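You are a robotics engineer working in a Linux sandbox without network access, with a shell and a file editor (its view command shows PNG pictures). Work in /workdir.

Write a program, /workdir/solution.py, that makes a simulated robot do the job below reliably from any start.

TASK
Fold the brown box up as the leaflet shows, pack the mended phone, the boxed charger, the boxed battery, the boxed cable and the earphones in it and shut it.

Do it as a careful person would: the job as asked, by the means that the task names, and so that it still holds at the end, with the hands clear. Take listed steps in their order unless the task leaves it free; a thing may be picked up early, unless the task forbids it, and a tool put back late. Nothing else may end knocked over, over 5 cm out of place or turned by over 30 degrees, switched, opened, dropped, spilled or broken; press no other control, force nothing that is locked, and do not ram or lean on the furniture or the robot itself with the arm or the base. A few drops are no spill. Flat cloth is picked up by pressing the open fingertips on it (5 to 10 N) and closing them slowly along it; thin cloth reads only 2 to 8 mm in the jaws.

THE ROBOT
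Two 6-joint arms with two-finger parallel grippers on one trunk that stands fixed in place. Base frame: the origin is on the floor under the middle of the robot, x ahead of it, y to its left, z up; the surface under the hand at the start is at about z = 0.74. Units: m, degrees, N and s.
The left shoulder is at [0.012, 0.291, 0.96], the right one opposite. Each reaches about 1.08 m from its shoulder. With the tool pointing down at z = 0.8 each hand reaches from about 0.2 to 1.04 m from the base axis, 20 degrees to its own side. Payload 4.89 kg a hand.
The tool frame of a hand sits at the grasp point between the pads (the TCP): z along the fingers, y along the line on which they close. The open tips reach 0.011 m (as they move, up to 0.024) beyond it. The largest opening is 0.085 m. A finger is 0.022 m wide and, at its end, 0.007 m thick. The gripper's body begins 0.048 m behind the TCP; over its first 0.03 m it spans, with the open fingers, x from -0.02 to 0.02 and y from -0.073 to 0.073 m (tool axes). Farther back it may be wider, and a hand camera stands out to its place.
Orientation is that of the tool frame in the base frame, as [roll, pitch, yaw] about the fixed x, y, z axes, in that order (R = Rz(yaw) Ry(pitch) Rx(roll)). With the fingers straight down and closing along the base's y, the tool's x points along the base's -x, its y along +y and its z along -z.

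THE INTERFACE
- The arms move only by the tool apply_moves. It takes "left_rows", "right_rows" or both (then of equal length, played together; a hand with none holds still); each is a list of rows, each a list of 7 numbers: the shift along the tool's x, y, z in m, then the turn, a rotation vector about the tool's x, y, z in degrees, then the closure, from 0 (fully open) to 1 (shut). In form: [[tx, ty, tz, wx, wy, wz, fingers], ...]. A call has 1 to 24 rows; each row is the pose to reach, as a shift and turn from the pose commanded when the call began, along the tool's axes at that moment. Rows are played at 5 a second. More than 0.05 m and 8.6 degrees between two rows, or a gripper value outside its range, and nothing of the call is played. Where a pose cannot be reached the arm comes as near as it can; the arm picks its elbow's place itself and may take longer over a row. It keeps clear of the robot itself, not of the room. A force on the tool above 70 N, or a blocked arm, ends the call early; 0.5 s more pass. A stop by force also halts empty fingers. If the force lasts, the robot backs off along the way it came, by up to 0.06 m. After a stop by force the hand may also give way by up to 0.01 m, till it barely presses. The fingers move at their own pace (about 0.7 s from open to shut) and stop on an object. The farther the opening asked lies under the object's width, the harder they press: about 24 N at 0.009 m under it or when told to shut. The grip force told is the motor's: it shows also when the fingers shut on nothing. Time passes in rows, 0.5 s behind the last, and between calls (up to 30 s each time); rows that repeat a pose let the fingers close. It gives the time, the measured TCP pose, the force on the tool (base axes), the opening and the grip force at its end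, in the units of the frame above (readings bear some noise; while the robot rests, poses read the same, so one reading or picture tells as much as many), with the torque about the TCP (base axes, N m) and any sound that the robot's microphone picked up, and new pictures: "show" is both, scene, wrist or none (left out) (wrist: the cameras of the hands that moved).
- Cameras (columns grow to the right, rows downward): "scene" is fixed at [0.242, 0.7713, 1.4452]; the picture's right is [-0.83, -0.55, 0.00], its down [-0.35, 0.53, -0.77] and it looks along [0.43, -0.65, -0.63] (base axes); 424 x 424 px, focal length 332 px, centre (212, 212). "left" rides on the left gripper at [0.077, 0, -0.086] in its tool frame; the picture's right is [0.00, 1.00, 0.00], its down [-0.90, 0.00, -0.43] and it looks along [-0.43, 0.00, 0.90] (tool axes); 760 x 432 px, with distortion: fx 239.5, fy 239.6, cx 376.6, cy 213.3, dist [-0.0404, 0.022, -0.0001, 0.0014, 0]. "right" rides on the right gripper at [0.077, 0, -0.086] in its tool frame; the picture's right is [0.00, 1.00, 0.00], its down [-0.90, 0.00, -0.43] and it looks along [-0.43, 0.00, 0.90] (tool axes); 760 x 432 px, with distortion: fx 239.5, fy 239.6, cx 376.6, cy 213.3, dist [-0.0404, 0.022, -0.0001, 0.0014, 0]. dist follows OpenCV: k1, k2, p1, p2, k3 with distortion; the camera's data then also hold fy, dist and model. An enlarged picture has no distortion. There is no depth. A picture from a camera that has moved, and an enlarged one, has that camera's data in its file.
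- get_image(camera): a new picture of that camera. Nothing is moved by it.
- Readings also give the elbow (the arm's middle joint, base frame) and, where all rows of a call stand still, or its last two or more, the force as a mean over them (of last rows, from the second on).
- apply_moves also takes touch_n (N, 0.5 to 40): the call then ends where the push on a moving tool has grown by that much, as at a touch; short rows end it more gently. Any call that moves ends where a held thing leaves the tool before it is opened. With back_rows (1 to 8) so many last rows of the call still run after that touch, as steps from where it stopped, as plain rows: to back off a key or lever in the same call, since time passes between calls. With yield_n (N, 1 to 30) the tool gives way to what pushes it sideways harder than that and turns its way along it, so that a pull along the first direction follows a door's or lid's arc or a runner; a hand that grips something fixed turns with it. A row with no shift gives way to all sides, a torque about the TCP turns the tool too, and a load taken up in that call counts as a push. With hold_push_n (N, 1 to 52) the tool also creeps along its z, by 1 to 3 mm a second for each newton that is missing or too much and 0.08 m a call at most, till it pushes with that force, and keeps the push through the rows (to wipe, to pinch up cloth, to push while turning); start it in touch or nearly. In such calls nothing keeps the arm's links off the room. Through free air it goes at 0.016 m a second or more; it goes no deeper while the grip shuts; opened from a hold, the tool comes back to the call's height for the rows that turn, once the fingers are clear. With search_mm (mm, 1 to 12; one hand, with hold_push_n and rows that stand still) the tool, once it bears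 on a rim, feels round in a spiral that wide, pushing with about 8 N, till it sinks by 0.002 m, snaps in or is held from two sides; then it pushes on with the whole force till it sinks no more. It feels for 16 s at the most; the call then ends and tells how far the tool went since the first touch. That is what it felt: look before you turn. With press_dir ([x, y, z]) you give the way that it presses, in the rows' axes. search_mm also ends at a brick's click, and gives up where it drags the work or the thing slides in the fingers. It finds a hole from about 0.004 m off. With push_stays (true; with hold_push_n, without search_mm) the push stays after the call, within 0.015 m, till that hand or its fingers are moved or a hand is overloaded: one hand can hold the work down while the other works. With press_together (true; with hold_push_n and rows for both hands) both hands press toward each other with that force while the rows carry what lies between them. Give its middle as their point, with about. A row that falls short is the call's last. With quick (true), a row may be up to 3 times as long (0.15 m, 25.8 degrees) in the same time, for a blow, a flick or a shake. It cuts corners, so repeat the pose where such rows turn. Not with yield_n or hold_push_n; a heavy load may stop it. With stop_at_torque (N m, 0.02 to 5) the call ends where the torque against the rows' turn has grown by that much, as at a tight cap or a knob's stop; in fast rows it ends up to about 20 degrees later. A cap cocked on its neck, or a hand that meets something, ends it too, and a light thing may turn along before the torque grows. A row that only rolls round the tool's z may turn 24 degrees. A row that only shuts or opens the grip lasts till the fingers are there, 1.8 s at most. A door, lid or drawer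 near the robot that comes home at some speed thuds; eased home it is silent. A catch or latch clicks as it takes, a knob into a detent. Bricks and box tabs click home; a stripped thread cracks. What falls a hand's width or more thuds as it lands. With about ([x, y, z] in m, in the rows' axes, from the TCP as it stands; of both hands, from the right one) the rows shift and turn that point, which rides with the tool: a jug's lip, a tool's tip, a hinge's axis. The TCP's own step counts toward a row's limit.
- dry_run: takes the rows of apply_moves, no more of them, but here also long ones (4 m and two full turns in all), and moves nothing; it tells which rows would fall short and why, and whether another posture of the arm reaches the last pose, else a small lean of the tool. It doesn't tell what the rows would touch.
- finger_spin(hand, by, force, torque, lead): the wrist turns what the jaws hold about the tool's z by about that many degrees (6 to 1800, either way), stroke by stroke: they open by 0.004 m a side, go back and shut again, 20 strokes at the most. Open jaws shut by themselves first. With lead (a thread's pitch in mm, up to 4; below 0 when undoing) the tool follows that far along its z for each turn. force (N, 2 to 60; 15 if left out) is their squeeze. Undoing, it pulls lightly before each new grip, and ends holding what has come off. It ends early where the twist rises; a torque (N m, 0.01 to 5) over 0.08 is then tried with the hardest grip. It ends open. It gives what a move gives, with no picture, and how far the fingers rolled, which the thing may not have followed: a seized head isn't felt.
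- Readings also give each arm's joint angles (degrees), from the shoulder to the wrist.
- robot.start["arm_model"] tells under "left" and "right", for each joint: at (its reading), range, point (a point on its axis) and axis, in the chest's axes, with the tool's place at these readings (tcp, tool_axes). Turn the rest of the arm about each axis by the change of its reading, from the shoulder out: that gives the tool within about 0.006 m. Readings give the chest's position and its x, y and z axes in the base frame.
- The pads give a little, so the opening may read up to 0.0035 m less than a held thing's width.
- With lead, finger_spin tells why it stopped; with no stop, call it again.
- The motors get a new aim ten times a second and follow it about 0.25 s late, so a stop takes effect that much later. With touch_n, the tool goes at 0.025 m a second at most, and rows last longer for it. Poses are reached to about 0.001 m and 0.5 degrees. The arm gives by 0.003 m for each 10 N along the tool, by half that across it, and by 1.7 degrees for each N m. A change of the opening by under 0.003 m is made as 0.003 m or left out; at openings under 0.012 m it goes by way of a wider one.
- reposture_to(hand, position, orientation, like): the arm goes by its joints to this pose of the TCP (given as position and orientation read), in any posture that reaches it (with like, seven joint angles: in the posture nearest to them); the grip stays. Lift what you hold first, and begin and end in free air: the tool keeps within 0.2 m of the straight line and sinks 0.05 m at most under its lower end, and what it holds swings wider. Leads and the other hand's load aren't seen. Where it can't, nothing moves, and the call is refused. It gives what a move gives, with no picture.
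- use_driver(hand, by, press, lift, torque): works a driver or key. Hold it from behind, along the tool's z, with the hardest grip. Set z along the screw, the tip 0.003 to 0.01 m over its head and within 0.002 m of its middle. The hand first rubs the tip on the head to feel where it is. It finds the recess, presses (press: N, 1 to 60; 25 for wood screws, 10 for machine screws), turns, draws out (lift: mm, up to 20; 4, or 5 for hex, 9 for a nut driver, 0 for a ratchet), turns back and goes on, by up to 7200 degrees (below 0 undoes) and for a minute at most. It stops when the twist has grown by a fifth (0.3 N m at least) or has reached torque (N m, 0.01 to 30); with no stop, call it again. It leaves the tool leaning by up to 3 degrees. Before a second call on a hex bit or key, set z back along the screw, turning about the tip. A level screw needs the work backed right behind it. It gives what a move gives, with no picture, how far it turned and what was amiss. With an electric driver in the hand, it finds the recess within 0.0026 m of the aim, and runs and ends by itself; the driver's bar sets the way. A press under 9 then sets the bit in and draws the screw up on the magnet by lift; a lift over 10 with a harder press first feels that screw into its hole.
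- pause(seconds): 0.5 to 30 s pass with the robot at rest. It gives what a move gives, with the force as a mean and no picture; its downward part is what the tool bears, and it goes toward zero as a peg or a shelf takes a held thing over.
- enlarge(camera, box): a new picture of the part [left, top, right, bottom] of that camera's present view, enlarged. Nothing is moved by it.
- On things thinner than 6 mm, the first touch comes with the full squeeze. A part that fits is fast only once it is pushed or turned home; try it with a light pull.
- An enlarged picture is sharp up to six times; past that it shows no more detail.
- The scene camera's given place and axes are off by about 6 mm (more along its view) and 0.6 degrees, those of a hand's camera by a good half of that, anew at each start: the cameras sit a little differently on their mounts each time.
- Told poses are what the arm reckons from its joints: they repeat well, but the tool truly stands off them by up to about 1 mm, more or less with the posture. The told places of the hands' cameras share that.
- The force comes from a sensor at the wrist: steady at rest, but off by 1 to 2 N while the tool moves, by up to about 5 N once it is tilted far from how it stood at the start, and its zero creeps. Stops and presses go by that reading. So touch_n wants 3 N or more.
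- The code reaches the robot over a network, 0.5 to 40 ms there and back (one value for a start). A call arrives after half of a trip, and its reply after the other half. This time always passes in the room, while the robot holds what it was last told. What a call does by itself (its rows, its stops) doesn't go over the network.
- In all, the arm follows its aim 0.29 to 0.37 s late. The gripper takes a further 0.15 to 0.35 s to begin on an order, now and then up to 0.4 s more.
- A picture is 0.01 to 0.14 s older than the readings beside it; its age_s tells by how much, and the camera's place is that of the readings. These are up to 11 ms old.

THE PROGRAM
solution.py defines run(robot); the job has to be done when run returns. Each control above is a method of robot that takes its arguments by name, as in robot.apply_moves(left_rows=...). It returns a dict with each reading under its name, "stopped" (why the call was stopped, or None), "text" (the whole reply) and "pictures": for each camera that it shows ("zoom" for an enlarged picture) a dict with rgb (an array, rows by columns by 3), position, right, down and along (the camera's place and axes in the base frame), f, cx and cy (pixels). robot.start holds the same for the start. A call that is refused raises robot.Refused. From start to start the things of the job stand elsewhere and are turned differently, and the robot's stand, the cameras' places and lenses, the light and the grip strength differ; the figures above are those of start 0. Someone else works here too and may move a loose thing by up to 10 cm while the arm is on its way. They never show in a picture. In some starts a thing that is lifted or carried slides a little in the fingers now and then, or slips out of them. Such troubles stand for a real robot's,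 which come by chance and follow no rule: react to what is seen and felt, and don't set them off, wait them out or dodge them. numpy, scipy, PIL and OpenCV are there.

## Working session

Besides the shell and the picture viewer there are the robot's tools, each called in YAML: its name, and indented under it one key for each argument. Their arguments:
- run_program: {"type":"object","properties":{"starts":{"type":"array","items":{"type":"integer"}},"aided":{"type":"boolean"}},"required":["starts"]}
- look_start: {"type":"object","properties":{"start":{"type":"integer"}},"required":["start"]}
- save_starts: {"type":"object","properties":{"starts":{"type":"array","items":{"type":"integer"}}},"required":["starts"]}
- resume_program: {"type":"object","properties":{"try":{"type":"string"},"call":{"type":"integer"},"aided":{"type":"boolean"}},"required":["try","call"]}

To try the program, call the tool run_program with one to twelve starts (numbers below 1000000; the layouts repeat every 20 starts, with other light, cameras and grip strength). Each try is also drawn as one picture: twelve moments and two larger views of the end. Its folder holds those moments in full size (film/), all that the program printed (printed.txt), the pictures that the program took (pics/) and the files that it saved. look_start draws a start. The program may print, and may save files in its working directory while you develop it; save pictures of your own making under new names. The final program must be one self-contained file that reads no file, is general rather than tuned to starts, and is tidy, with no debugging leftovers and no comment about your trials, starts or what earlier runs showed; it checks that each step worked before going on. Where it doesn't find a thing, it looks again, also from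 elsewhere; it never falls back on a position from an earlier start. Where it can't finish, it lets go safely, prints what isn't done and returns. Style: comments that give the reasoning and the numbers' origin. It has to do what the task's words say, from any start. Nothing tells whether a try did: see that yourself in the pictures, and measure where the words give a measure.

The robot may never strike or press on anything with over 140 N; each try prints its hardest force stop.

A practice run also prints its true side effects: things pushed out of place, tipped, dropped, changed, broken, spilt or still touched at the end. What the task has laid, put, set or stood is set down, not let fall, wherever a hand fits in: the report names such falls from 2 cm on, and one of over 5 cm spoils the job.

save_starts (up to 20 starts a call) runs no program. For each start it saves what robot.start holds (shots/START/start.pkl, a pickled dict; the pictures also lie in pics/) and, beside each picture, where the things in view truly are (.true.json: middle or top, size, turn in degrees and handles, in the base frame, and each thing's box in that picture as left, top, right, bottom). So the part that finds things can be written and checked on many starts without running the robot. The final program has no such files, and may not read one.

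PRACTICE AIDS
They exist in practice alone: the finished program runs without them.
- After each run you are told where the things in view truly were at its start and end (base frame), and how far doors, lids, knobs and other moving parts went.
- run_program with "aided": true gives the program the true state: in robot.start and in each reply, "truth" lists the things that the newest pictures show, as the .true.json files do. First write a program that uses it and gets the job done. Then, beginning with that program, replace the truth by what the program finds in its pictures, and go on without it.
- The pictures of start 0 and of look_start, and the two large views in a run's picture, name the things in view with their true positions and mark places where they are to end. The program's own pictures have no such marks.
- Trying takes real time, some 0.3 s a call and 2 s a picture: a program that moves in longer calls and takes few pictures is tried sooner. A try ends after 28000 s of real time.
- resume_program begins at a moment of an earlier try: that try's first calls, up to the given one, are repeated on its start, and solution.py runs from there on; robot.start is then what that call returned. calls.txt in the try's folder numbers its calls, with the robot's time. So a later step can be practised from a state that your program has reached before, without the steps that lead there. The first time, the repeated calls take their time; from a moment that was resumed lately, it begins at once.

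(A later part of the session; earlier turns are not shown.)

run_program:
  starts: [100,101,102,103,104,105,106,107,108,109]

```text
start 100: the program ran to its end; ended at 1153 s after 461 calls; force stops 0; side effects: none; picture: runs/102_start100/film.png
truly, at the start (base frame, m): brown box middle [0.643, 0.075, 0.741], turned -108.0 degrees; mended phone middle [0.765, -0.308, 0.754], turned 103.0 degrees; brown box inside top [0.645, 0.075, 0.743], turned -108.0 degrees; boxed charger middle [0.681, -0.349, 0.758], turned 96.0 degrees; boxed battery middle [0.662, -0.245, 0.754], turned 105.0 degrees; boxed cable middle [0.593, -0.365, 0.755], turned 102.0 degrees; earphones middle [0.574, -0.262, 0.755], turned 94.0 degrees; small black mat middle [0.666, -0.295, 0.743], turned 100.0 degrees; brown box front wall middle [0.544, 0.108, 0.741], turned to -0.0 degrees (shut 90.0, open 0.0); brown box right front ear middle [0.5, -0.019, 0.741], turned to -0.0 degrees (shut 90.0, open 0.0); brown box wall top middle [0.52, 0.116, 0.741], turned to -0.0 degrees (shut 90.0, open 0.0); brown box right side middle [0.601, -0.052, 0.741], turned to 0.0 degrees (shut 90.0, open 0.0); brown box inner wall middle [0.495, 0.124, 0.741], turned to -0.0 degrees (shut 90.0, open 0.0); brown box back wall middle [0.742, 0.043, 0.741], turned to -0.0 degrees (shut 90.0, open 0.0); brown box right back ear middle [0.7, -0.084, 0.741], turned to 0.0 degrees (shut 90.0, open 0.0); brown box left front ear middle [0.584, 0.236, 0.741], turned to -0.0 degrees (shut 90.0, open 0.0)
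truly, at the end (base frame, m): brown box middle [0.552, 0.084, 0.741], turned -108.0 degrees; brown box inside top [0.554, 0.084, 0.743], turned -108.0 degrees; white plug middle [0.577, 0.619, 0.751], turned -90.0 degrees; white lead middle [0.484, 0.665, 0.749]; small black mat middle [0.666, -0.295, 0.743], turned 100.0 degrees; white plug middle [0.577, 0.711, 0.751], turned -90.0 degrees; mini computer middle [0.692, 0.647, 0.774], turned -90.0 degrees; yellow plug middle [0.579, 0.759, 0.752], turned -90.0 degrees; brown box left side middle [0.586, 0.19, 0.764], turned to 90.0 degrees (shut 90.0, open 0.0); brown box left lid wing middle [0.587, 0.186, 0.766], turned to 87.6 degrees (shut 90.0, open 0.0); yellow lead middle [0.483, 0.805, 0.749]; brown box right side middle [0.518, -0.022, 0.764], turned to 89.3 degrees (shut 90.0, open 0.0); brown box right lid wing middle [0.522, -0.019, 0.766], turned to 87.5 degrees (shut 90.0, open 0.0); service box middle [0.692, 0.76, 0.774], turned -90.0 degrees
truly, parts that move: brown box front wall turns from 90 (shut) to 0 (open) degrees: -0 at the start, -0 to 90.6 on the way, 89.3 at the end; brown box right front ear turns from 90 (shut) to 0 (open) degrees: -0 at the start, -74.4 to 145.2 on the way, 89.6 at the end; brown box wall top turns from 90 (shut) to 0 (open) degrees: -0 at the start, -0 to 98.5 on the way, 88.8 at the end; brown box right side turns from 90 (shut) to 0 (open) degrees: 0 at the start, 0 to 159.6 on the way, 89.3 at the end; brown box inner wall turns from 90 (shut) to 0 (open) degrees: -0 at the start, -0 to 110.1 on the way, 90.3 at the end; brown box back wall turns from 90 (shut) to 0 (open) degrees: -0 at the start, -0.1 to 90.5 on the way, 90.5 at the end; brown box right back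 ear turns from 90 (shut) to 0 (open) degrees: 0 at the start, -74.3 to 139.7 on the way, 87.7 at the end; brown box left front ear turns from 90 (shut) to 0 (open) degrees: -0 at the start, -74.5 to 148.9 on the way, 89.6 at the end
boxed charger: the fingers did not close on it as they should
The box is folded, packed and shut.

start 101: the program ran to its end; ended at 1145 s after 457 calls; force stops 0; side effects: none; picture: runs/102_start101/film.png
truly, at the start (base frame, m): brown box middle [0.647, 0.351, 0.741], turned 31.0 degrees; mended phone middle [0.913, 0.196, 0.754], turned -158.0 degrees; brown box inside top [0.647, 0.352, 0.743], turned 31.0 degrees; boxed charger middle [0.966, 0.119, 0.758], turned -165.0 degrees; boxed battery middle [0.867, 0.085, 0.754], turned -156.0 degrees; boxed cable middle [0.995, 0.034, 0.755], turned -159.0 degrees; earphones middle [0.896, 0.0, 0.755], turned -167.0 degrees; brown box back wall middle [0.595, 0.441, 0.741], turned to -0.0 degrees (shut 90.0, open 0.0); brown box left side middle [0.532, 0.283, 0.741], turned to 0.0 degrees (shut 90.0, open 0.0); brown box left back ear middle [0.48, 0.372, 0.741], turned to 0.0 degrees (shut 90.0, open 0.0); brown box front wall middle [0.7, 0.261, 0.741], turned to -0.0 degrees (shut 90.0, open 0.0); brown box wall top middle [0.714, 0.239, 0.741], turned to -0.0 degrees (shut 90.0, open 0.0); brown box left front ear middle [0.586, 0.191, 0.741], turned to -0.0 degrees (shut 90.0, open 0.0); brown box right side middle [0.763, 0.419, 0.741], turned to 0.0 degrees (shut 90.0, open 0.0); brown box lid middle [0.544, 0.526, 0.741], turned to 0.0 degrees (shut 90.0, open 0.0); brown box right back ear middle [0.71, 0.508, 0.741], turned to 0.0 degrees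 (shut 90.0, open 0.0)
truly, at the end (base frame, m): brown box middle [0.695, 0.272, 0.741], turned 49.0 degrees; white plug middle [0.254, 0.775, 0.751], turned -45.0 degrees; mini computer middle [0.315, 0.876, 0.774], turned -45.0 degrees; white lead middle [0.155, 0.741, 0.749]; white plug middle [0.188, 0.84, 0.751], turned -45.0 degrees; box folding leaflet middle [0.68, 0.902, 0.873], turned -62.0 degrees
truly, parts that move: brown box back wall turns from 90 (shut) to 0 (open) degrees: -0 at the start, -0.1 to 90.6 on the way, 90.5 at the end; brown box left side turns from 90 (shut) to 0 (open) degrees: 0 at the start, 0 to 160 on the way, 90.3 at the end; brown box left back ear turns from 90 (shut) to 0 (open) degrees: 0 at the start, -75.7 to 146.4 on the way, 90 at the end; brown box front wall turns from 90 (shut) to 0 (open) degrees: -0 at the start, -0 to 90.7 on the way, 89.4 at the end; brown box wall top turns from 90 (shut) to 0 (open) degrees: -0 at the start, -0 to 98.5 on the way, 94.7 at the end; brown box left front ear turns from 90 (shut) to 0 (open) degrees: -0 at the start, -75.8 to 143.3 on the way, 89.6 at the end; brown box right side turns from 90 (shut) to 0 (open) degrees: 0 at the start, 0 to 159 on the way, 89.7 at the end; brown box lid turns from 90 (shut) to 0 (open) degrees: 0 at the start, 0 to 90.8 on the way, 90.8 at the end
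boxed cable: the fingers did not close on it as they should
The box is folded, packed and shut.

start 102: the program ran to its end; ended at 1238 s after 488 calls; force stops 0; side effects: none; picture: runs/102_start102/film.png
truly, at the start (base frame, m): brown box middle [0.679, -0.011, 0.741], turned -93.0 degrees; mended phone middle [0.622, -0.313, 0.754], turned -98.0 degrees; brown box inside top [0.681, -0.011, 0.743], turned -93.0 degrees; boxed charger middle [0.715, -0.305, 0.758], turned -105.0 degrees; boxed battery middle [0.695, -0.408, 0.754], turned -96.0 degrees; boxed cable middle [0.804, -0.323, 0.755], turned -99.0 degrees; earphones middle [0.783, -0.426, 0.755], turned -107.0 degrees; brown box left front ear middle [0.579, 0.128, 0.741], turned to -0.0 degrees (shut 90.0, open 0.0); brown box wall top middle [0.549, -0.005, 0.741], turned to -0.0 degrees (shut 90.0, open 0.0); brown box front wall middle [0.575, -0.006, 0.741], turned to -0.0 degrees (shut 90.0, open 0.0); brown box inner wall middle [0.524, -0.004, 0.741], turned to 0.0 degrees (shut 90.0, open 0.0); brown box left side middle [0.685, 0.123, 0.741], turned to 0.0 degrees (shut 90.0, open 0.0); brown box right front ear middle [0.566, -0.14, 0.741], turned to -0.0 degrees (shut 90.0, open 0.0); brown box left back ear middle [0.789, 0.118, 0.741], turned to 0.0 degrees (shut 90.0, open 0.0); brown box back wall middle [0.783, -0.016, 0.741], turned to -0.0 degrees (shut 90.0, open 0.0); brown box right side middle [0.673, -0.145, 0.741], turned to 0.0 degrees (shut 90.0, open 0.0)
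truly, at the end (base frame, m): brown box middle [0.632, 0.013, 0.741], turned -113.0 degrees; small black mat middle [0.71, -0.36, 0.743], turned -101.0 degrees; brown box right side middle [0.589, -0.091, 0.764], turned to 89.3 degrees (shut 90.0, open 0.0); brown box right lid wing middle [0.592, -0.088, 0.767], turned to 87.5 degrees (shut 90.0, open 0.0); brown box wall top middle [0.559, 0.043, 0.787], turned to 90.1 degrees (shut 90.0, open 0.0); brown box left side middle [0.675, 0.116, 0.764], turned to 89.2 degrees (shut 90.0, open 0.0); brown box left lid wing middle [0.675, 0.111, 0.767], turned to 87.5 degrees (shut 90.0, open 0.0); brown box front wall middle [0.556, 0.044, 0.764], turned to 89.3 degrees (shut 90.0, open 0.0); brown box inner wall middle [0.563, 0.041, 0.764], turned to 89.0 degrees (shut 90.0, open 0.0); brown box lid flap middle [0.569, 0.039, 0.765], turned to 101.1 degrees (shut 90.0, open 0.0)
truly, parts that move: brown box left front ear turns from 90 (shut) to 0 (open) degrees: -0 at the start, -73.6 to 147.6 on the way, 89.6 at the end; brown box wall top turns from 90 (shut) to 0 (open) degrees: -0 at the start, -0 to 98.3 on the way, 90.1 at the end; brown box front wall turns from 90 (shut) to 0 (open) degrees: -0 at the start, -0 to 90.6 on the way, 89.3 at the end; brown box inner wall turns from 90 (shut) to 0 (open) degrees: 0 at the start, 0 to 110.4 on the way, 89 at the end; brown box left side turns from 90 (shut) to 0 (open) degrees: 0 at the start, 0 to 159.3 on the way, 89.2 at the end; brown box right front ear turns from 90 (shut) to 0 (open) degrees: -0 at the start, -74.2 to 143.8 on the way, 89.6 at the end; brown box left back ear turns from 90 (shut) to 0 (open) degrees: 0 at the start, -73.5 to 142.8 on the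 way, 90 at the end; brown box back wall turns from 90 (shut) to 0 (open) degrees: -0 at the start, -0.4 to 90.5 on the way, 90.5 at the end
The box is folded, packed and shut.

start 103: the program ran to its end; ended at 1040 s after 436 calls; force stops 0; side effects: none; picture: runs/102_start103/film.png
truly, at the start (base frame, m): brown box middle [0.484, -0.044, 0.741], turned -70.0 degrees; mended phone middle [0.697, -0.332, 0.754], turned 140.0 degrees; brown box inside top [0.485, -0.043, 0.743], turned -70.0 degrees; boxed charger middle [0.653, -0.415, 0.758], turned 133.0 degrees; boxed battery middle [0.577, -0.343, 0.754], turned 142.0 degrees; boxed cable middle [0.592, -0.48, 0.755], turned 139.0 degrees; earphones middle [0.515, -0.408, 0.755], turned 131.0 degrees; brown box lid middle [0.675, 0.024, 0.741], turned to 0.0 degrees (shut 90.0, open 0.0); brown box back wall middle [0.582, -0.009, 0.741], turned to -0.0 degrees (shut 90.0, open 0.0); brown box left lid wing middle [0.636, 0.142, 0.741], turned to 0.0 degrees (shut 90.0, open 0.0); brown box lid flap middle [0.764, 0.056, 0.741], turned to 0.0 degrees (shut 90.0, open 0.0); brown box right lid wing middle [0.72, -0.092, 0.741], turned to 0.0 degrees (shut 90.0, open 0.0); brown box left back ear middle [0.536, 0.117, 0.741], turned to 0.0 degrees (shut 90.0, open 0.0); brown box right back ear middle [0.626, -0.135, 0.741], turned to 0.0 degrees (shut 90.0, open 0.0); brown box left side middle [0.438, 0.082, 0.741], turned to 0.0 degrees (shut 90.0, open 0.0); brown box right side middle [0.529, -0.17, 0.741], turned to 0.0 degrees (shut 90.0, open 0.0)
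truly, at the end (base frame, m): brown box middle [0.528, -0.049, 0.741], turned -71.0 degrees; brown box inside top [0.53, -0.048, 0.743], turned -71.0 degrees; small black mat middle [0.61, -0.381, 0.743], turned 137.0 degrees; brown box right lid wing middle [0.565, -0.15, 0.768], turned to 87.6 degrees (shut 90.0, open 0.0); brown box right side middle [0.565, -0.154, 0.764], turned to 89.7 degrees (shut 90.0, open 0.0); brown box wall top middle [0.454, -0.074, 0.786], turned to 91.7 degrees (shut 90.0, open 0.0); brown box front wall middle [0.451, -0.075, 0.764], turned to 89.4 degrees (shut 90.0, open 0.0); brown box inner wall middle [0.457, -0.073, 0.764], turned to 87.3 degrees (shut 90.0, open 0.0); brown box lid flap middle [0.464, -0.071, 0.765], turned to 99.9 degrees (shut 90.0, open 0.0); white plug middle [0.527, 0.619, 0.751], turned -90.0 degrees; brown box lid middle [0.532, -0.047, 0.785], turned to 90.7 degrees (shut 90.0, open 0.0); brown box left side middle [0.492, 0.057, 0.764], turned to 89.8 degrees (shut 90.0, open 0.0); brown box left lid wing middle [0.495, 0.054, 0.768], turned to 87.6 degrees (shut 90.0, open 0.0); white lead middle [0.433, 0.665, 0.749]; mini computer middle [0.642, 0.647, 0.774], turned -90.0 degrees
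truly, parts that move: brown box lid turns from 90 (shut) to 0 (open) degrees: 0 at the start, -0.1 to 90.7 on the way, 90.7 at the end; brown box back wall turns from 90 (shut) to 0 (open) degrees: -0 at the start, -0.1 to 90.5 on the way, 90.5 at the end; brown box left lid wing turns from 90 (shut) to 0 (open) degrees: 0 at the start, 0 to 103.2 on the way, 87.6 at the end; brown box lid flap turns from 90 (shut) to 0 (open) degrees: 0 at the start, 0 to 166.6 on the way, 99.9 at the end; brown box right lid wing turns from 90 (shut) to 0 (open) degrees: 0 at the start, 0 to 104.2 on the way, 87.6 at the end; brown box left back ear turns from 90 (shut) to 0 (open) degrees: 0 at the start, -75.3 to 143.4 on the way, 90 at the end; brown box right back ear turns from 90 (shut) to 0 (open) degrees: 0 at the start, -76 to 143.4 on the way, 89.3 at the end; brown box left side turns from 90 (shut) to 0 (open) degrees: 0 at the start, 0 to 159.9 on the way, 89.8 at the end
mended phone: the fingers came down on something
The box is folded, packed and shut.

start 104: the program ran to its end; ended at 1054 s after 429 calls; force stops 0; side effects: none; picture: runs/102_start104/film.png
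truly, at the start (base frame, m): brown box middle [0.583, -0.06, 0.741], turned -109.0 degrees; mended phone middle [0.545, -0.514, 0.754], turned 12.0 degrees; brown box inside top [0.584, -0.06, 0.743], turned -109.0 degrees; boxed charger middle [0.507, -0.429, 0.758], turned 5.0 degrees; boxed battery middle [0.61, -0.413, 0.754], turned 14.0 degrees; boxed cable middle [0.493, -0.34, 0.755], turned 11.0 degrees; earphones middle [0.596, -0.324, 0.755], turned 3.0 degrees; brown box left side middle [0.627, 0.067, 0.741], turned to 0.0 degrees (shut 90.0, open 0.0); brown box left front ear middle [0.527, 0.102, 0.741], turned to -0.0 degrees (shut 90.0, open 0.0); brown box front wall middle [0.484, -0.025, 0.741], turned to -0.0 degrees (shut 90.0, open 0.0); brown box wall top middle [0.46, -0.017, 0.741], turned to -0.0 degrees (shut 90.0, open 0.0); small black mat middle [0.56, -0.416, 0.743], turned 9.0 degrees; brown box inner wall middle [0.436, -0.008, 0.741], turned to 0.0 degrees (shut 90.0, open 0.0); brown box left back ear middle [0.725, 0.032, 0.741], turned to 0.0 degrees (shut 90.0, open 0.0); brown box back wall middle [0.681, -0.095, 0.741], turned to -0.0 degrees (shut 90.0, open 0.0); brown box right side middle [0.538, -0.186, 0.741], turned to 0.0 degrees (shut 90.0, open 0.0)
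truly, at the end (base frame, m): brown box middle [0.566, -0.059, 0.741], turned -110.0 degrees; brown box inside top [0.568, -0.059, 0.743], turned -110.0 degrees; small black mat middle [0.56, -0.416, 0.743], turned 9.0 degrees; mini computer middle [0.642, 0.547, 0.774], turned -90.0 degrees; brown box right side middle [0.527, -0.163, 0.764], turned to 90.0 degrees (shut 90.0, open 0.0); brown box right lid wing middle [0.531, -0.161, 0.767], turned to 87.6 degrees (shut 90.0, open 0.0); brown box left side middle [0.605, 0.046, 0.764], turned to 90.0 degrees (shut 90.0, open 0.0); brown box left lid wing middle [0.605, 0.041, 0.767], turned to 87.6 degrees (shut 90.0, open 0.0)
truly, parts that move: brown box left side turns from 90 (shut) to 0 (open) degrees: 0 at the start, 0 to 159.6 on the way, 90 at the end; brown box left front ear turns from 90 (shut) to 0 (open) degrees: -0 at the start, -74.7 to 142 on the way, 89.6 at the end; brown box front wall turns from 90 (shut) to 0 (open) degrees: -0 at the start, -0 to 90.7 on the way, 89.4 at the end; brown box wall top turns from 90 (shut) to 0 (open) degrees: -0 at the start, -0 to 98.5 on the way, 92.4 at the end; brown box inner wall turns from 90 (shut) to 0 (open) degrees: 0 at the start, 0 to 110.3 on the way, 86.7 at the end; brown box left back ear turns from 90 (shut) to 0 (open) degrees: 0 at the start, -74.6 to 143.9 on the way, 90 at the end; brown box back wall turns from 90 (shut) to 0 (open) degrees: -0 at the start, -0.1 to 90.6 on the way, 90.5 at the end; brown box right side turns from 90 (shut) to 0 (open) degrees: 0 at the start, 0 to 159.6 on the way, 90 at the end
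The box is folded, packed and shut.

start 105: the program ran to its end; ended at 1005 s after 413 calls; force stops 0; side effects: none; picture: runs/102_start105/film.png
truly, at the start (base frame, m): brown box middle [0.616, -0.017, 0.741], turned -66.0 degrees; mended phone middle [0.558, -0.322, 0.754], turned -109.0 degrees; brown box inside top [0.618, -0.017, 0.743], turned -66.0 degrees; boxed charger middle [0.651, -0.332, 0.758], turned -116.0 degrees; boxed battery middle [0.612, -0.429, 0.754], turned -107.0 degrees; boxed cable middle [0.735, -0.365, 0.755], turned -110.0 degrees; earphones middle [0.696, -0.462, 0.755], turned -118.0 degrees; brown box back wall middle [0.712, 0.025, 0.741], turned to -0.0 degrees (shut 90.0, open 0.0); brown box left back ear middle [0.657, 0.147, 0.741], turned to 0.0 degrees (shut 90.0, open 0.0); brown box left side middle [0.562, 0.105, 0.741], turned to 0.0 degrees (shut 90.0, open 0.0); brown box lid middle [0.802, 0.065, 0.741], turned to 0.0 degrees (shut 90.0, open 0.0); brown box left lid wing middle [0.755, 0.18, 0.741], turned to 0.0 degrees (shut 90.0, open 0.0); brown box front wall middle [0.521, -0.059, 0.741], turned to -0.0 degrees (shut 90.0, open 0.0); brown box left front ear middle [0.465, 0.062, 0.741], turned to -0.0 degrees (shut 90.0, open 0.0); brown box wall top middle [0.497, -0.07, 0.741], turned to -0.0 degrees (shut 90.0, open 0.0); brown box right back ear middle [0.765, -0.098, 0.741], turned to 0.0 degrees (shut 90.0, open 0.0)
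truly, at the end (base frame, m): brown box middle [0.623, -0.019, 0.741], turned -66.0 degrees; small black mat middle [0.635, -0.385, 0.743], turned -112.0 degrees; brown box left side middle [0.578, 0.083, 0.764], turned to 89.8 degrees (shut 90.0, open 0.0); brown box left lid wing middle [0.582, 0.081, 0.767], turned to 87.6 degrees (shut 90.0, open 0.0); brown box wall top middle [0.551, -0.05, 0.786], turned to 93.7 degrees (shut 90.0, open 0.0); brown box right side middle [0.667, -0.121, 0.764], turned to 90.0 degrees (shut 90.0, open 0.0); brown box front wall middle [0.548, -0.052, 0.764], turned to 89.4 degrees (shut 90.0, open 0.0); brown box inner wall middle [0.554, -0.049, 0.764], turned to 85.4 degrees (shut 90.0, open 0.0); white plug middle [0.627, 0.619, 0.751], turned -90.0 degrees; white lead middle [0.534, 0.665, 0.749]
truly, parts that move: brown box back wall turns from 90 (shut) to 0 (open) degrees: -0 at the start, -0.1 to 90.5 on the way, 90.5 at the end; brown box left back ear turns from 90 (shut) to 0 (open) degrees: 0 at the start, -74.6 to 142.3 on the way, 90 at the end; brown box left side turns from 90 (shut) to 0 (open) degrees: 0 at the start, 0 to 159.7 on the way, 89.8 at the end; brown box lid turns from 90 (shut) to 0 (open) degrees: 0 at the start, -0.2 to 91.2 on the way, 91.2 at the end; brown box left lid wing turns from 90 (shut) to 0 (open) degrees: 0 at the start, 0 to 101 on the way, 87.6 at the end; brown box front wall turns from 90 (shut) to 0 (open) degrees: -0 at the start, -0 to 90.7 on the way, 89.4 at the end; brown box left front ear turns from 90 (shut) to 0 (open) degrees: -0 at the start, -74.6 to 142.8 on the way, 89.6 at the end; brown box wall top turns from 90 (shut) to 0 (open) degrees: -0 at the start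, -0 to 98.3 on the way, 93.7 at the end
The box is folded, packed and shut.

start 106: the program ran to its end; ended at 1024 s after 425 calls; force stops 0; side effects: none; picture: runs/102_start106/film.png
truly, at the start (base frame, m): brown box middle [0.475, -0.141, 0.741], turned -99.0 degrees; mended phone middle [0.615, -0.405, 0.754], turned 168.0 degrees; brown box inside top [0.476, -0.142, 0.743], turned -99.0 degrees; boxed charger middle [0.617, -0.498, 0.758], turned 161.0 degrees; boxed battery middle [0.515, -0.472, 0.754], turned 170.0 degrees; boxed cable middle [0.594, -0.585, 0.755], turned 167.0 degrees; earphones middle [0.492, -0.559, 0.755], turned 159.0 degrees; small black mat middle [0.562, -0.489, 0.743], turned 165.0 degrees; brown box left back ear middle [0.598, -0.026, 0.741], turned to 0.0 degrees (shut 90.0, open 0.0); brown box left side middle [0.496, -0.009, 0.741], turned to 0.0 degrees (shut 90.0, open 0.0); brown box back wall middle [0.578, -0.158, 0.741], turned to -0.0 degrees (shut 90.0, open 0.0); brown box left lid wing middle [0.698, -0.052, 0.741], turned to 0.0 degrees (shut 90.0, open 0.0); brown box lid middle [0.675, -0.174, 0.741], turned to 0.0 degrees (shut 90.0, open 0.0); brown box right back ear middle [0.556, -0.29, 0.741], turned to 0.0 degrees (shut 90.0, open 0.0); brown box right side middle [0.453, -0.274, 0.741], turned to 0.0 degrees (shut 90.0, open 0.0); brown box left front ear middle [0.391, 0.008, 0.741], turned to -0.0 degrees (shut 90.0, open 0.0)
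truly, at the end (base frame, m): brown box middle [0.5, -0.158, 0.741], turned -91.0 degrees; brown box inside top [0.501, -0.158, 0.743], turned -91.0 degrees; small black mat middle [0.562, -0.489, 0.743], turned 165.0 degrees; white plug middle [0.477, 0.519, 0.751], turned -90.0 degrees; brown box right side middle [0.498, -0.27, 0.764], turned to 90.0 degrees (shut 90.0, open 0.0); brown box right lid wing middle [0.5, -0.266, 0.767], turned to 87.6 degrees (shut 90.0, open 0.0); mini computer middle [0.592, 0.547, 0.774], turned -90.0 degrees; white lead middle [0.383, 0.565, 0.749]; box folding leaflet middle [0.792, 0.318, 0.873], turned -92.0 degrees; brown box right front ear middle [0.42, -0.24, 0.764], turned to 89.6 degrees (shut 90.0, open 0.0); brown box left side middle [0.502, -0.047, 0.764], turned to 89.8 degrees (shut 90.0, open 0.0); brown box left lid wing middle [0.504, -0.05, 0.767], turned to 87.6 degrees (shut 90.0, open 0.0); white plug middle [0.477, 0.611, 0.751], turned -90.0 degrees
truly, parts that move: brown box left back ear turns from 90 (shut) to 0 (open) degrees: 0 at the start, -74.8 to 142.7 on the way, 90 at the end; brown box left side turns from 90 (shut) to 0 (open) degrees: 0 at the start, 0 to 159.7 on the way, 89.8 at the end; brown box back wall turns from 90 (shut) to 0 (open) degrees: -0 at the start, -0.1 to 90.5 on the way, 90.5 at the end; brown box left lid wing turns from 90 (shut) to 0 (open) degrees: 0 at the start, 0 to 103.6 on the way, 87.6 at the end; brown box lid turns from 90 (shut) to 0 (open) degrees: 0 at the start, -0.1 to 90.9 on the way, 90.9 at the end; brown box right back ear turns from 90 (shut) to 0 (open) degrees: 0 at the start, -75.6 to 144.3 on the way, 89 at the end; brown box right side turns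 from 90 (shut) to 0 (open) degrees: 0 at the start, 0 to 160 on the way, 90 at the end; brown box left front ear turns from 90 (shut) to 0 (open) degrees: -0 at the start, -74.9 to 146.3 on the way, 89.6 at the end
The box is folded, packed and shut.

start 107: the program ran to its end; ended at 1375 s after 514 calls; force stops 0; side effects: none; picture: runs/102_start107/film.png
truly, at the start (base frame, m): brown box middle [0.57, 0.38, 0.741], turned -63.0 degrees; mended phone middle [0.813, 0.176, 0.754], turned -91.0 degrees; brown box inside top [0.572, 0.38, 0.743], turned -63.0 degrees; boxed charger middle [0.905, 0.195, 0.758], turned -98.0 degrees; boxed battery middle [0.897, 0.09, 0.754], turned -89.0 degrees; boxed cable middle [0.994, 0.189, 0.755], turned -92.0 degrees; earphones middle [0.987, 0.084, 0.755], turned -100.0 degrees; brown box back wall middle [0.663, 0.428, 0.741], turned to -0.0 degrees (shut 90.0, open 0.0); brown box left side middle [0.508, 0.499, 0.741], turned to 0.0 degrees (shut 90.0, open 0.0); brown box front wall middle [0.478, 0.332, 0.741], turned to -0.0 degrees (shut 90.0, open 0.0); brown box left back ear middle [0.6, 0.546, 0.741], turned to 0.0 degrees (shut 90.0, open 0.0); brown box wall top middle [0.455, 0.32, 0.741], turned to -0.0 degrees (shut 90.0, open 0.0); brown box left front ear middle [0.414, 0.449, 0.741], turned to -0.0 degrees (shut 90.0, open 0.0); brown box right side middle [0.632, 0.261, 0.741], turned to 0.0 degrees (shut 90.0, open 0.0); brown box inner wall middle [0.432, 0.308, 0.741], turned to -0.0 degrees (shut 90.0, open 0.0); brown box right back ear middle [0.724, 0.309, 0.741], turned to 0.0 degrees (shut 90.0, open 0.0)
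truly, at the end (base frame, m): brown box middle [0.6, 0.381, 0.741], turned -121.0 degrees; brown box inside top [0.602, 0.38, 0.743], turned -121.0 degrees; box folding leaflet middle [0.553, 0.886, 0.873], turned -48.0 degrees; white plug middle [0.183, 0.846, 0.751], turned -45.0 degrees; brown box wall top middle [0.533, 0.421, 0.786], turned to 93.6 degrees (shut 90.0, open 0.0); mini computer middle [0.244, 0.947, 0.774], turned -45.0 degrees; brown box front wall middle [0.53, 0.423, 0.764], turned to 89.4 degrees (shut 90.0, open 0.0); brown box inner wall middle [0.536, 0.419, 0.764], turned to 85.4 degrees (shut 90.0, open 0.0); brown box lid flap middle [0.542, 0.416, 0.764], turned to 99.8 degrees (shut 90.0, open 0.0); white lead middle [0.084, 0.812, 0.749]; white plug middle [0.118, 0.911, 0.751], turned -45.0 degrees; brown box left side middle [0.657, 0.477, 0.764], turned to 89.6 degrees (shut 90.0, open 0.0)
truly, parts that move: brown box back wall turns from 90 (shut) to 0 (open) degrees: -0 at the start, -0.3 to 90.6 on the way, 90.5 at the end; brown box left side turns from 90 (shut) to 0 (open) degrees: 0 at the start, 0 to 160.1 on the way, 89.6 at the end; brown box front wall turns from 90 (shut) to 0 (open) degrees: -0 at the start, -0 to 90.6 on the way, 89.4 at the end; brown box left back ear turns from 90 (shut) to 0 (open) degrees: 0 at the start, -76.1 to 141.4 on the way, 90 at the end; brown box wall top turns from 90 (shut) to 0 (open) degrees: -0 at the start, -0 to 98.3 on the way, 93.6 at the end; brown box left front ear turns from 90 (shut) to 0 (open) degrees: -0 at the start, -76.1 to 150.6 on the way, 89.6 at the end; brown box right side turns from 90 (shut) to 0 (open) degrees: 0 at the start, 0 to 159.5 on the way, 90.1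 at the end; brown box inner wall turns from 90 (shut) to 0 (open) degrees: -0 at the start, -0 to 110 on the way, 85.4 at the end
boxed battery: the left hand was stopped: stopped in row 20 (left hand): the held thing left the tool; the commanded pose is now the measured one
The box is folded, packed and shut.

start 108: the program ran to its end; ended at 1031 s after 430 calls; force stops 0; side effects: none; picture: runs/102_start108/film.png
truly, at the start (base frame, m): brown box middle [0.486, -0.086, 0.741], turned -103.0 degrees; mended phone middle [0.648, -0.431, 0.754], turned 148.0 degrees; brown box inside top [0.487, -0.087, 0.743], turned -103.0 degrees; boxed charger middle [0.618, -0.519, 0.758], turned 141.0 degrees; boxed battery middle [0.531, -0.459, 0.754], turned 150.0 degrees; boxed cable middle [0.567, -0.593, 0.755], turned 147.0 degrees; earphones middle [0.48, -0.533, 0.755], turned 139.0 degrees; brown box front wall middle [0.384, -0.062, 0.741], turned to -0.0 degrees (shut 90.0, open 0.0); brown box wall top middle [0.359, -0.057, 0.741], turned to -0.0 degrees (shut 90.0, open 0.0); brown box back wall middle [0.587, -0.11, 0.741], turned to -0.0 degrees (shut 90.0, open 0.0); brown box left side middle [0.517, 0.044, 0.741], turned to 0.0 degrees (shut 90.0, open 0.0); brown box inner wall middle [0.334, -0.051, 0.741], turned to -0.0 degrees (shut 90.0, open 0.0); brown box right side middle [0.455, -0.217, 0.741], turned to 0.0 degrees (shut 90.0, open 0.0); brown box left front ear middle [0.413, 0.069, 0.741], turned to 0.0 degrees (shut 90.0, open 0.0); brown box right front ear middle [0.351, -0.192, 0.741], turned to -0.0 degrees (shut 90.0, open 0.0); small black mat middle [0.57, -0.492, 0.743], turned 145.0 degrees
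truly, at the end (base frame, m): brown box middle [0.552, -0.096, 0.741], turned -94.0 degrees; brown box inside top [0.554, -0.096, 0.743], turned -94.0 degrees; small black mat middle [0.57, -0.492, 0.743], turned 145.0 degrees; brown box left side middle [0.559, 0.015, 0.764], turned to 90.2 degrees (shut 90.0, open 0.0); white lead middle [0.433, 0.565, 0.749]; brown box left lid wing middle [0.561, 0.011, 0.767], turned to 87.7 degrees (shut 90.0, open 0.0); brown box right side middle [0.545, -0.208, 0.764], turned to 89.6 degrees (shut 90.0, open 0.0); brown box right lid wing middle [0.547, -0.204, 0.767], turned to 87.6 degrees (shut 90.0, open 0.0); mini computer middle [0.642, 0.547, 0.774], turned -90.0 degrees
truly, parts that move: brown box front wall turns from 90 (shut) to 0 (open) degrees: -0 at the start, -0 to 90.7 on the way, 89.4 at the end; brown box wall top turns from 90 (shut) to 0 (open) degrees: -0 at the start, -0 to 98.3 on the way, 93.7 at the end; brown box back wall turns from 90 (shut) to 0 (open) degrees: -0 at the start, -0.1 to 90.5 on the way, 90.5 at the end; brown box left side turns from 90 (shut) to 0 (open) degrees: 0 at the start, 0 to 160 on the way, 90.2 at the end; brown box inner wall turns from 90 (shut) to 0 (open) degrees: -0 at the start, -0 to 110.1 on the way, 85.4 at the end; brown box right side turns from 90 (shut) to 0 (open) degrees: 0 at the start, 0 to 160 on the way, 89.6 at the end; brown box left front ear turns from 90 (shut) to 0 (open) degrees: 0 at the start, -75.8 to 146.6 on the way, 89.6 at the end; brown box right front ear turns from 90 (shut) to 0 (open) degrees: -0 at the start, -75.9 to 145.4 on the way, 89.6 at the end
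The box is folded, packed and shut.

start 109: the program ran to its end; ended at 1016 s after 423 calls; force stops 0; side effects: none; picture: runs/102_start109/film.png
truly, at the start (base frame, m): brown box middle [0.569, -0.119, 0.741], turned -79.0 degrees; mended phone middle [0.535, -0.551, 0.754], turned -22.0 degrees; brown box inside top [0.571, -0.118, 0.743], turned -79.0 degrees; boxed charger middle [0.549, -0.459, 0.758], turned -29.0 degrees; boxed battery middle [0.645, -0.502, 0.754], turned -20.0 degrees; boxed cable middle [0.587, -0.377, 0.755], turned -23.0 degrees; earphones middle [0.682, -0.42, 0.755], turned -31.0 degrees; brown box left side middle [0.543, 0.013, 0.741], turned to 0.0 degrees (shut 90.0, open 0.0); brown box left back ear middle [0.645, 0.033, 0.741], turned to 0.0 degrees (shut 90.0, open 0.0); brown box left front ear middle [0.438, -0.008, 0.741], turned to -0.0 degrees (shut 90.0, open 0.0); brown box back wall middle [0.671, -0.098, 0.741], turned to -0.0 degrees (shut 90.0, open 0.0); brown box front wall middle [0.467, -0.139, 0.741], turned to -0.0 degrees (shut 90.0, open 0.0); brown box wall top middle [0.441, -0.144, 0.741], turned to -0.0 degrees (shut 90.0, open 0.0); brown box inner wall middle [0.416, -0.149, 0.741], turned to 0.0 degrees (shut 90.0, open 0.0); brown box left lid wing middle [0.747, 0.043, 0.741], turned to 0.0 degrees (shut 90.0, open 0.0); brown box lid middle [0.768, -0.079, 0.741], turned to 0.0 degrees (shut 90.0, open 0.0)
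truly, at the end (base frame, m): brown box middle [0.554, -0.117, 0.741], turned -80.0 degrees; brown box inside top [0.556, -0.117, 0.743], turned -80.0 degrees; small black mat middle [0.601, -0.477, 0.743], turned -25.0 degrees; white plug middle [0.527, 0.519, 0.751], turned -90.0 degrees; brown box right side middle [0.574, -0.227, 0.764], turned to 89.7 degrees (shut 90.0, open 0.0); brown box right lid wing middle [0.575, -0.223, 0.768], turned to 87.6 degrees (shut 90.0, open 0.0); white lead middle [0.433, 0.565, 0.749]; brown box left side middle [0.534, -0.007, 0.764], turned to 90.1 degrees (shut 90.0, open 0.0); brown box left lid wing middle [0.537, -0.011, 0.768], turned to 87.7 degrees (shut 90.0, open 0.0); mini computer middle [0.642, 0.547, 0.774], turned -90.0 degrees; box folding leaflet middle [0.819, 0.329, 0.873], turned -91.0 degrees; brown box wall top middle [0.477, -0.131, 0.786], turned to 93.6 degrees (shut 90.0, open 0.0)
truly, parts that move: brown box left side turns from 90 (shut) to 0 (open) degrees: 0 at the start, 0 to 159.6 on the way, 90.1 at the end; brown box left back ear turns from 90 (shut) to 0 (open) degrees: 0 at the start, -74.4 to 144 on the way, 90 at the end; brown box left front ear turns from 90 (shut) to 0 (open) degrees: -0 at the start, -74.5 to 144.1 on the way, 89.6 at the end; brown box back wall turns from 90 (shut) to 0 (open) degrees: -0 at the start, -0.1 to 90.6 on the way, 90.5 at the end; brown box front wall turns from 90 (shut) to 0 (open) degrees: -0 at the start, -0 to 90.7 on the way, 89.4 at the end; brown box wall top turns from 90 (shut) to 0 (open) degrees: -0 at the start, -0 to 98.4 on the way, 93.6 at the end; brown box inner wall turns from 90 (shut) to 0 (open) degrees: 0 at the start, 0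 to 110.8 on the way, 85.5 at the end; brown box left lid wing turns from 90 (shut) to 0 (open) degrees: 0 at the start, 0 to 101.8 on the way, 87.7 at the end
The box is folded, packed and shut.
```

```bash
cd /workdir && cat src/[a-z]_*.py | cmp - solution.py && cmp solution.py runs/102_start100/solution.py && echo same; ls runs/102_start100 runs/102_start100/film; ls runs/102_start100/pics | grep png | tail -22 | tr '\n' ' '; echo; tail -62 runs/102_start100/calls.txt | grep get_image | tr '\n' ';'
```

```text
same
runs/102_start100:
calls.txt
film
film.png
pics
printed.txt
solution.py

runs/102_start100/film:
00_0s.png
01_39s.png
02_88s.png
03_123s.png
04_203s.png
05_290s.png
06_460s.png
07_632s.png
08_786s.png
09_915s.png
10_1054s.png
11_1153s.png
438_right.png 440_right.png 448_right.png 449_scene.png 454_right.png 460_left.png 468_left.png 469_scene.png 474_left.png 476_left.png 480_left.png 482_left.png 490_left.png 491_right.png 492_scene.png 494_left.png 495_right.png 496_scene.png 502_left.png 504_left.png 511_left.png 513_left.png 
401 1024.1 s get_image;407 1037.6 s get_image;415 1054.1 s get_image;416 1054.1 s get_image;421 1063.6 s get_image;423 1065.7 s get_image;427 1074.8 s get_image;429 1077.8 s get_image;437 1099.4 s get_image;438 1099.5 s get_image;439 1099.5 s get_image;441 1103.5 s get_image;442 1103.6 s get_image;443 1103.6 s get_image;449 1115.6 s get_image;451 1118.5 s get_image;458 1144.3 s get_image;460 1146.3 s get_image;
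```

```bash
cd /workdir; ls runs | tail -15; for s in 100 101 102 103 104 105 106 107 108 109; do d=runs/102_start$s; echo "== $s"; ls $d/pics/*.png | xargs -n1 basename | tail -16 | tr '\n' ' '; echo; done; cat src/[a-z]_*.py | cmp - solution.py && echo same
```

```text
097_start65
098_start65
099_start65
100_start65
101_start65
102_start100
102_start101
102_start102
102_start103
102_start104
102_start105
102_start106
102_start107
102_start108
102_start109
== 100
468_left.png 469_scene.png 474_left.png 476_left.png 480_left.png 482_left.png 490_left.png 491_right.png 492_scene.png 494_left.png 495_right.png 496_scene.png 502_left.png 504_left.png 511_left.png 513_left.png 
== 101
466_left.png 467_scene.png 472_left.png 474_left.png 478_left.png 480_left.png 488_left.png 489_right.png 490_scene.png 492_left.png 493_right.png 494_scene.png 500_left.png 502_left.png 508_left.png 510_left.png 
== 102
493_right.png 494_scene.png 499_right.png 503_left.png 506_left.png 508_left.png 516_left.png 517_right.png 518_scene.png 520_left.png 521_right.png 522_scene.png 528_left.png 530_left.png 537_left.png 540_left.png 
== 103
438_right.png 439_scene.png 444_right.png 446_right.png 450_left.png 452_left.png 460_left.png 461_right.png 462_scene.png 464_left.png 465_right.png 466_scene.png 472_left.png 474_left.png 482_left.png 484_left.png 
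== 104
433_right.png 434_scene.png 439_right.png 441_right.png 445_left.png 447_left.png 455_left.png 456_right.png 457_scene.png 459_left.png 460_right.png 461_scene.png 467_left.png 469_left.png 476_left.png 478_left.png 
== 105
415_right.png 416_scene.png 421_right.png 423_right.png 427_left.png 429_left.png 438_left.png 439_right.png 440_scene.png 442_left.png 443_right.png 444_scene.png 450_left.png 452_left.png 459_left.png 461_left.png 
== 106
431_right.png 432_scene.png 437_right.png 439_right.png 442_left.png 444_left.png 452_left.png 453_right.png 454_scene.png 456_left.png 457_right.png 458_scene.png 464_left.png 466_left.png 473_left.png 475_left.png 
== 107
523_left.png 524_scene.png 529_left.png 531_left.png 534_left.png 536_left.png 544_left.png 545_right.png 546_scene.png 548_left.png 549_right.png 550_scene.png 556_left.png 558_left.png 565_left.png 567_left.png 
== 108
431_right.png 432_scene.png 437_right.png 439_right.png 443_left.png 445_left.png 454_left.png 455_right.png 456_scene.png 458_left.png 459_right.png 460_scene.png 466_left.png 468_left.png 475_left.png 477_left.png 
== 109
426_right.png 427_scene.png 432_right.png 434_right.png 437_left.png 439_left.png 447_left.png 448_right.png 449_scene.png 451_left.png 452_right.png 453_scene.png 459_left.png 461_left.png 469_left.png 471_left.png 
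same
```

```bash
cd /workdir; mkdir -p pics; cat > dev/mont_final.py <<'E'
import sys,glob,os,cv2,numpy as np
def pick(d):
    fs=sorted(glob.glob(d+'/pics/*.png'))
    n=[os.path.basename(f) for f in fs]
    # the two triples near the end
    idx=[i for i in range(len(n)-2) if n[i].endswith('left.png') and n[i+1].endswith('right.png') and n[i+2].endswith('scene.png') and int(n[i+2][:3])-int(n[i][:3])==2]
    i=idx[-2]
    return fs[i-2],fs[i-1],fs[-1]
pre=sys.argv[1]; starts=sys.argv[3:]; out=sys.argv[2]
rows=[]
for s in starts:
    a,b,c=pick(f'runs/{pre}_start{s}')
    ims=[]
    for f in (a,b,c):
        im=cv2.imread(f)[:, 100:660]
        im=cv2.resize(im,(560,432))
        cv2.putText(im,f'{s} {os.path.basename(f)}',(5,18),0,0.6,(0,0,255),2)
        ims.append(im)
    rows.append(np.hstack(ims))
cv2.imwrite(out,np.vstack(rows))
E
python3 dev/mont_final.py 102 pics/final_a.png 100 101 102 103; python3 dev/mont_final.py 102 pics/final_b.png 104 105 106; python3 dev/mont_final.py 102 pics/final_c.png 107 108 109
```

```text
(no output)
```

View /workdir/pics/final_a.png

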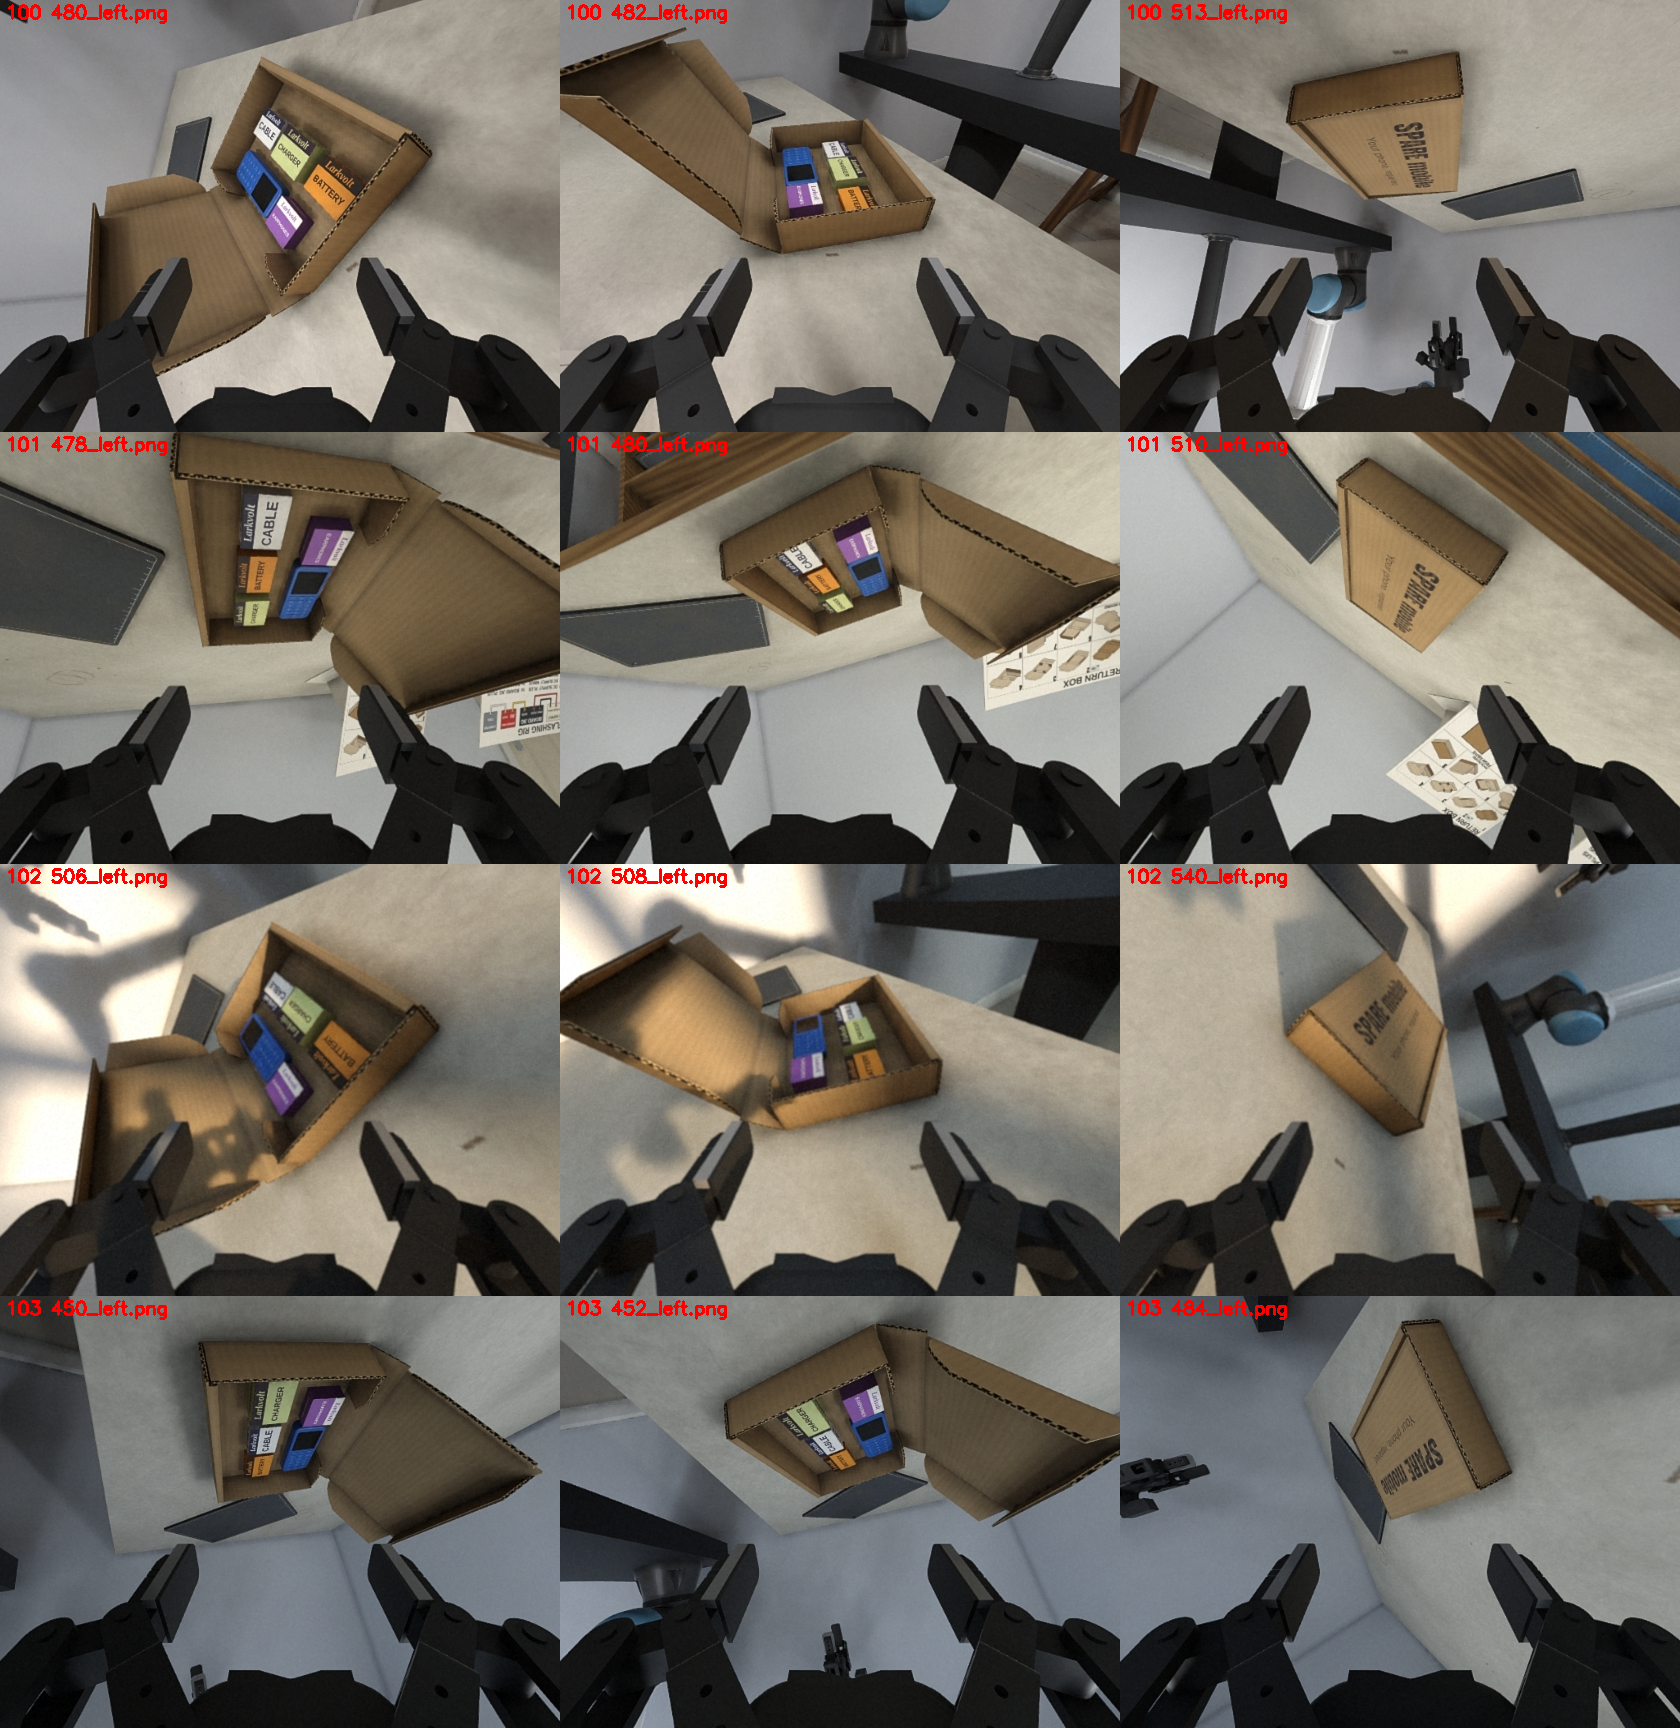

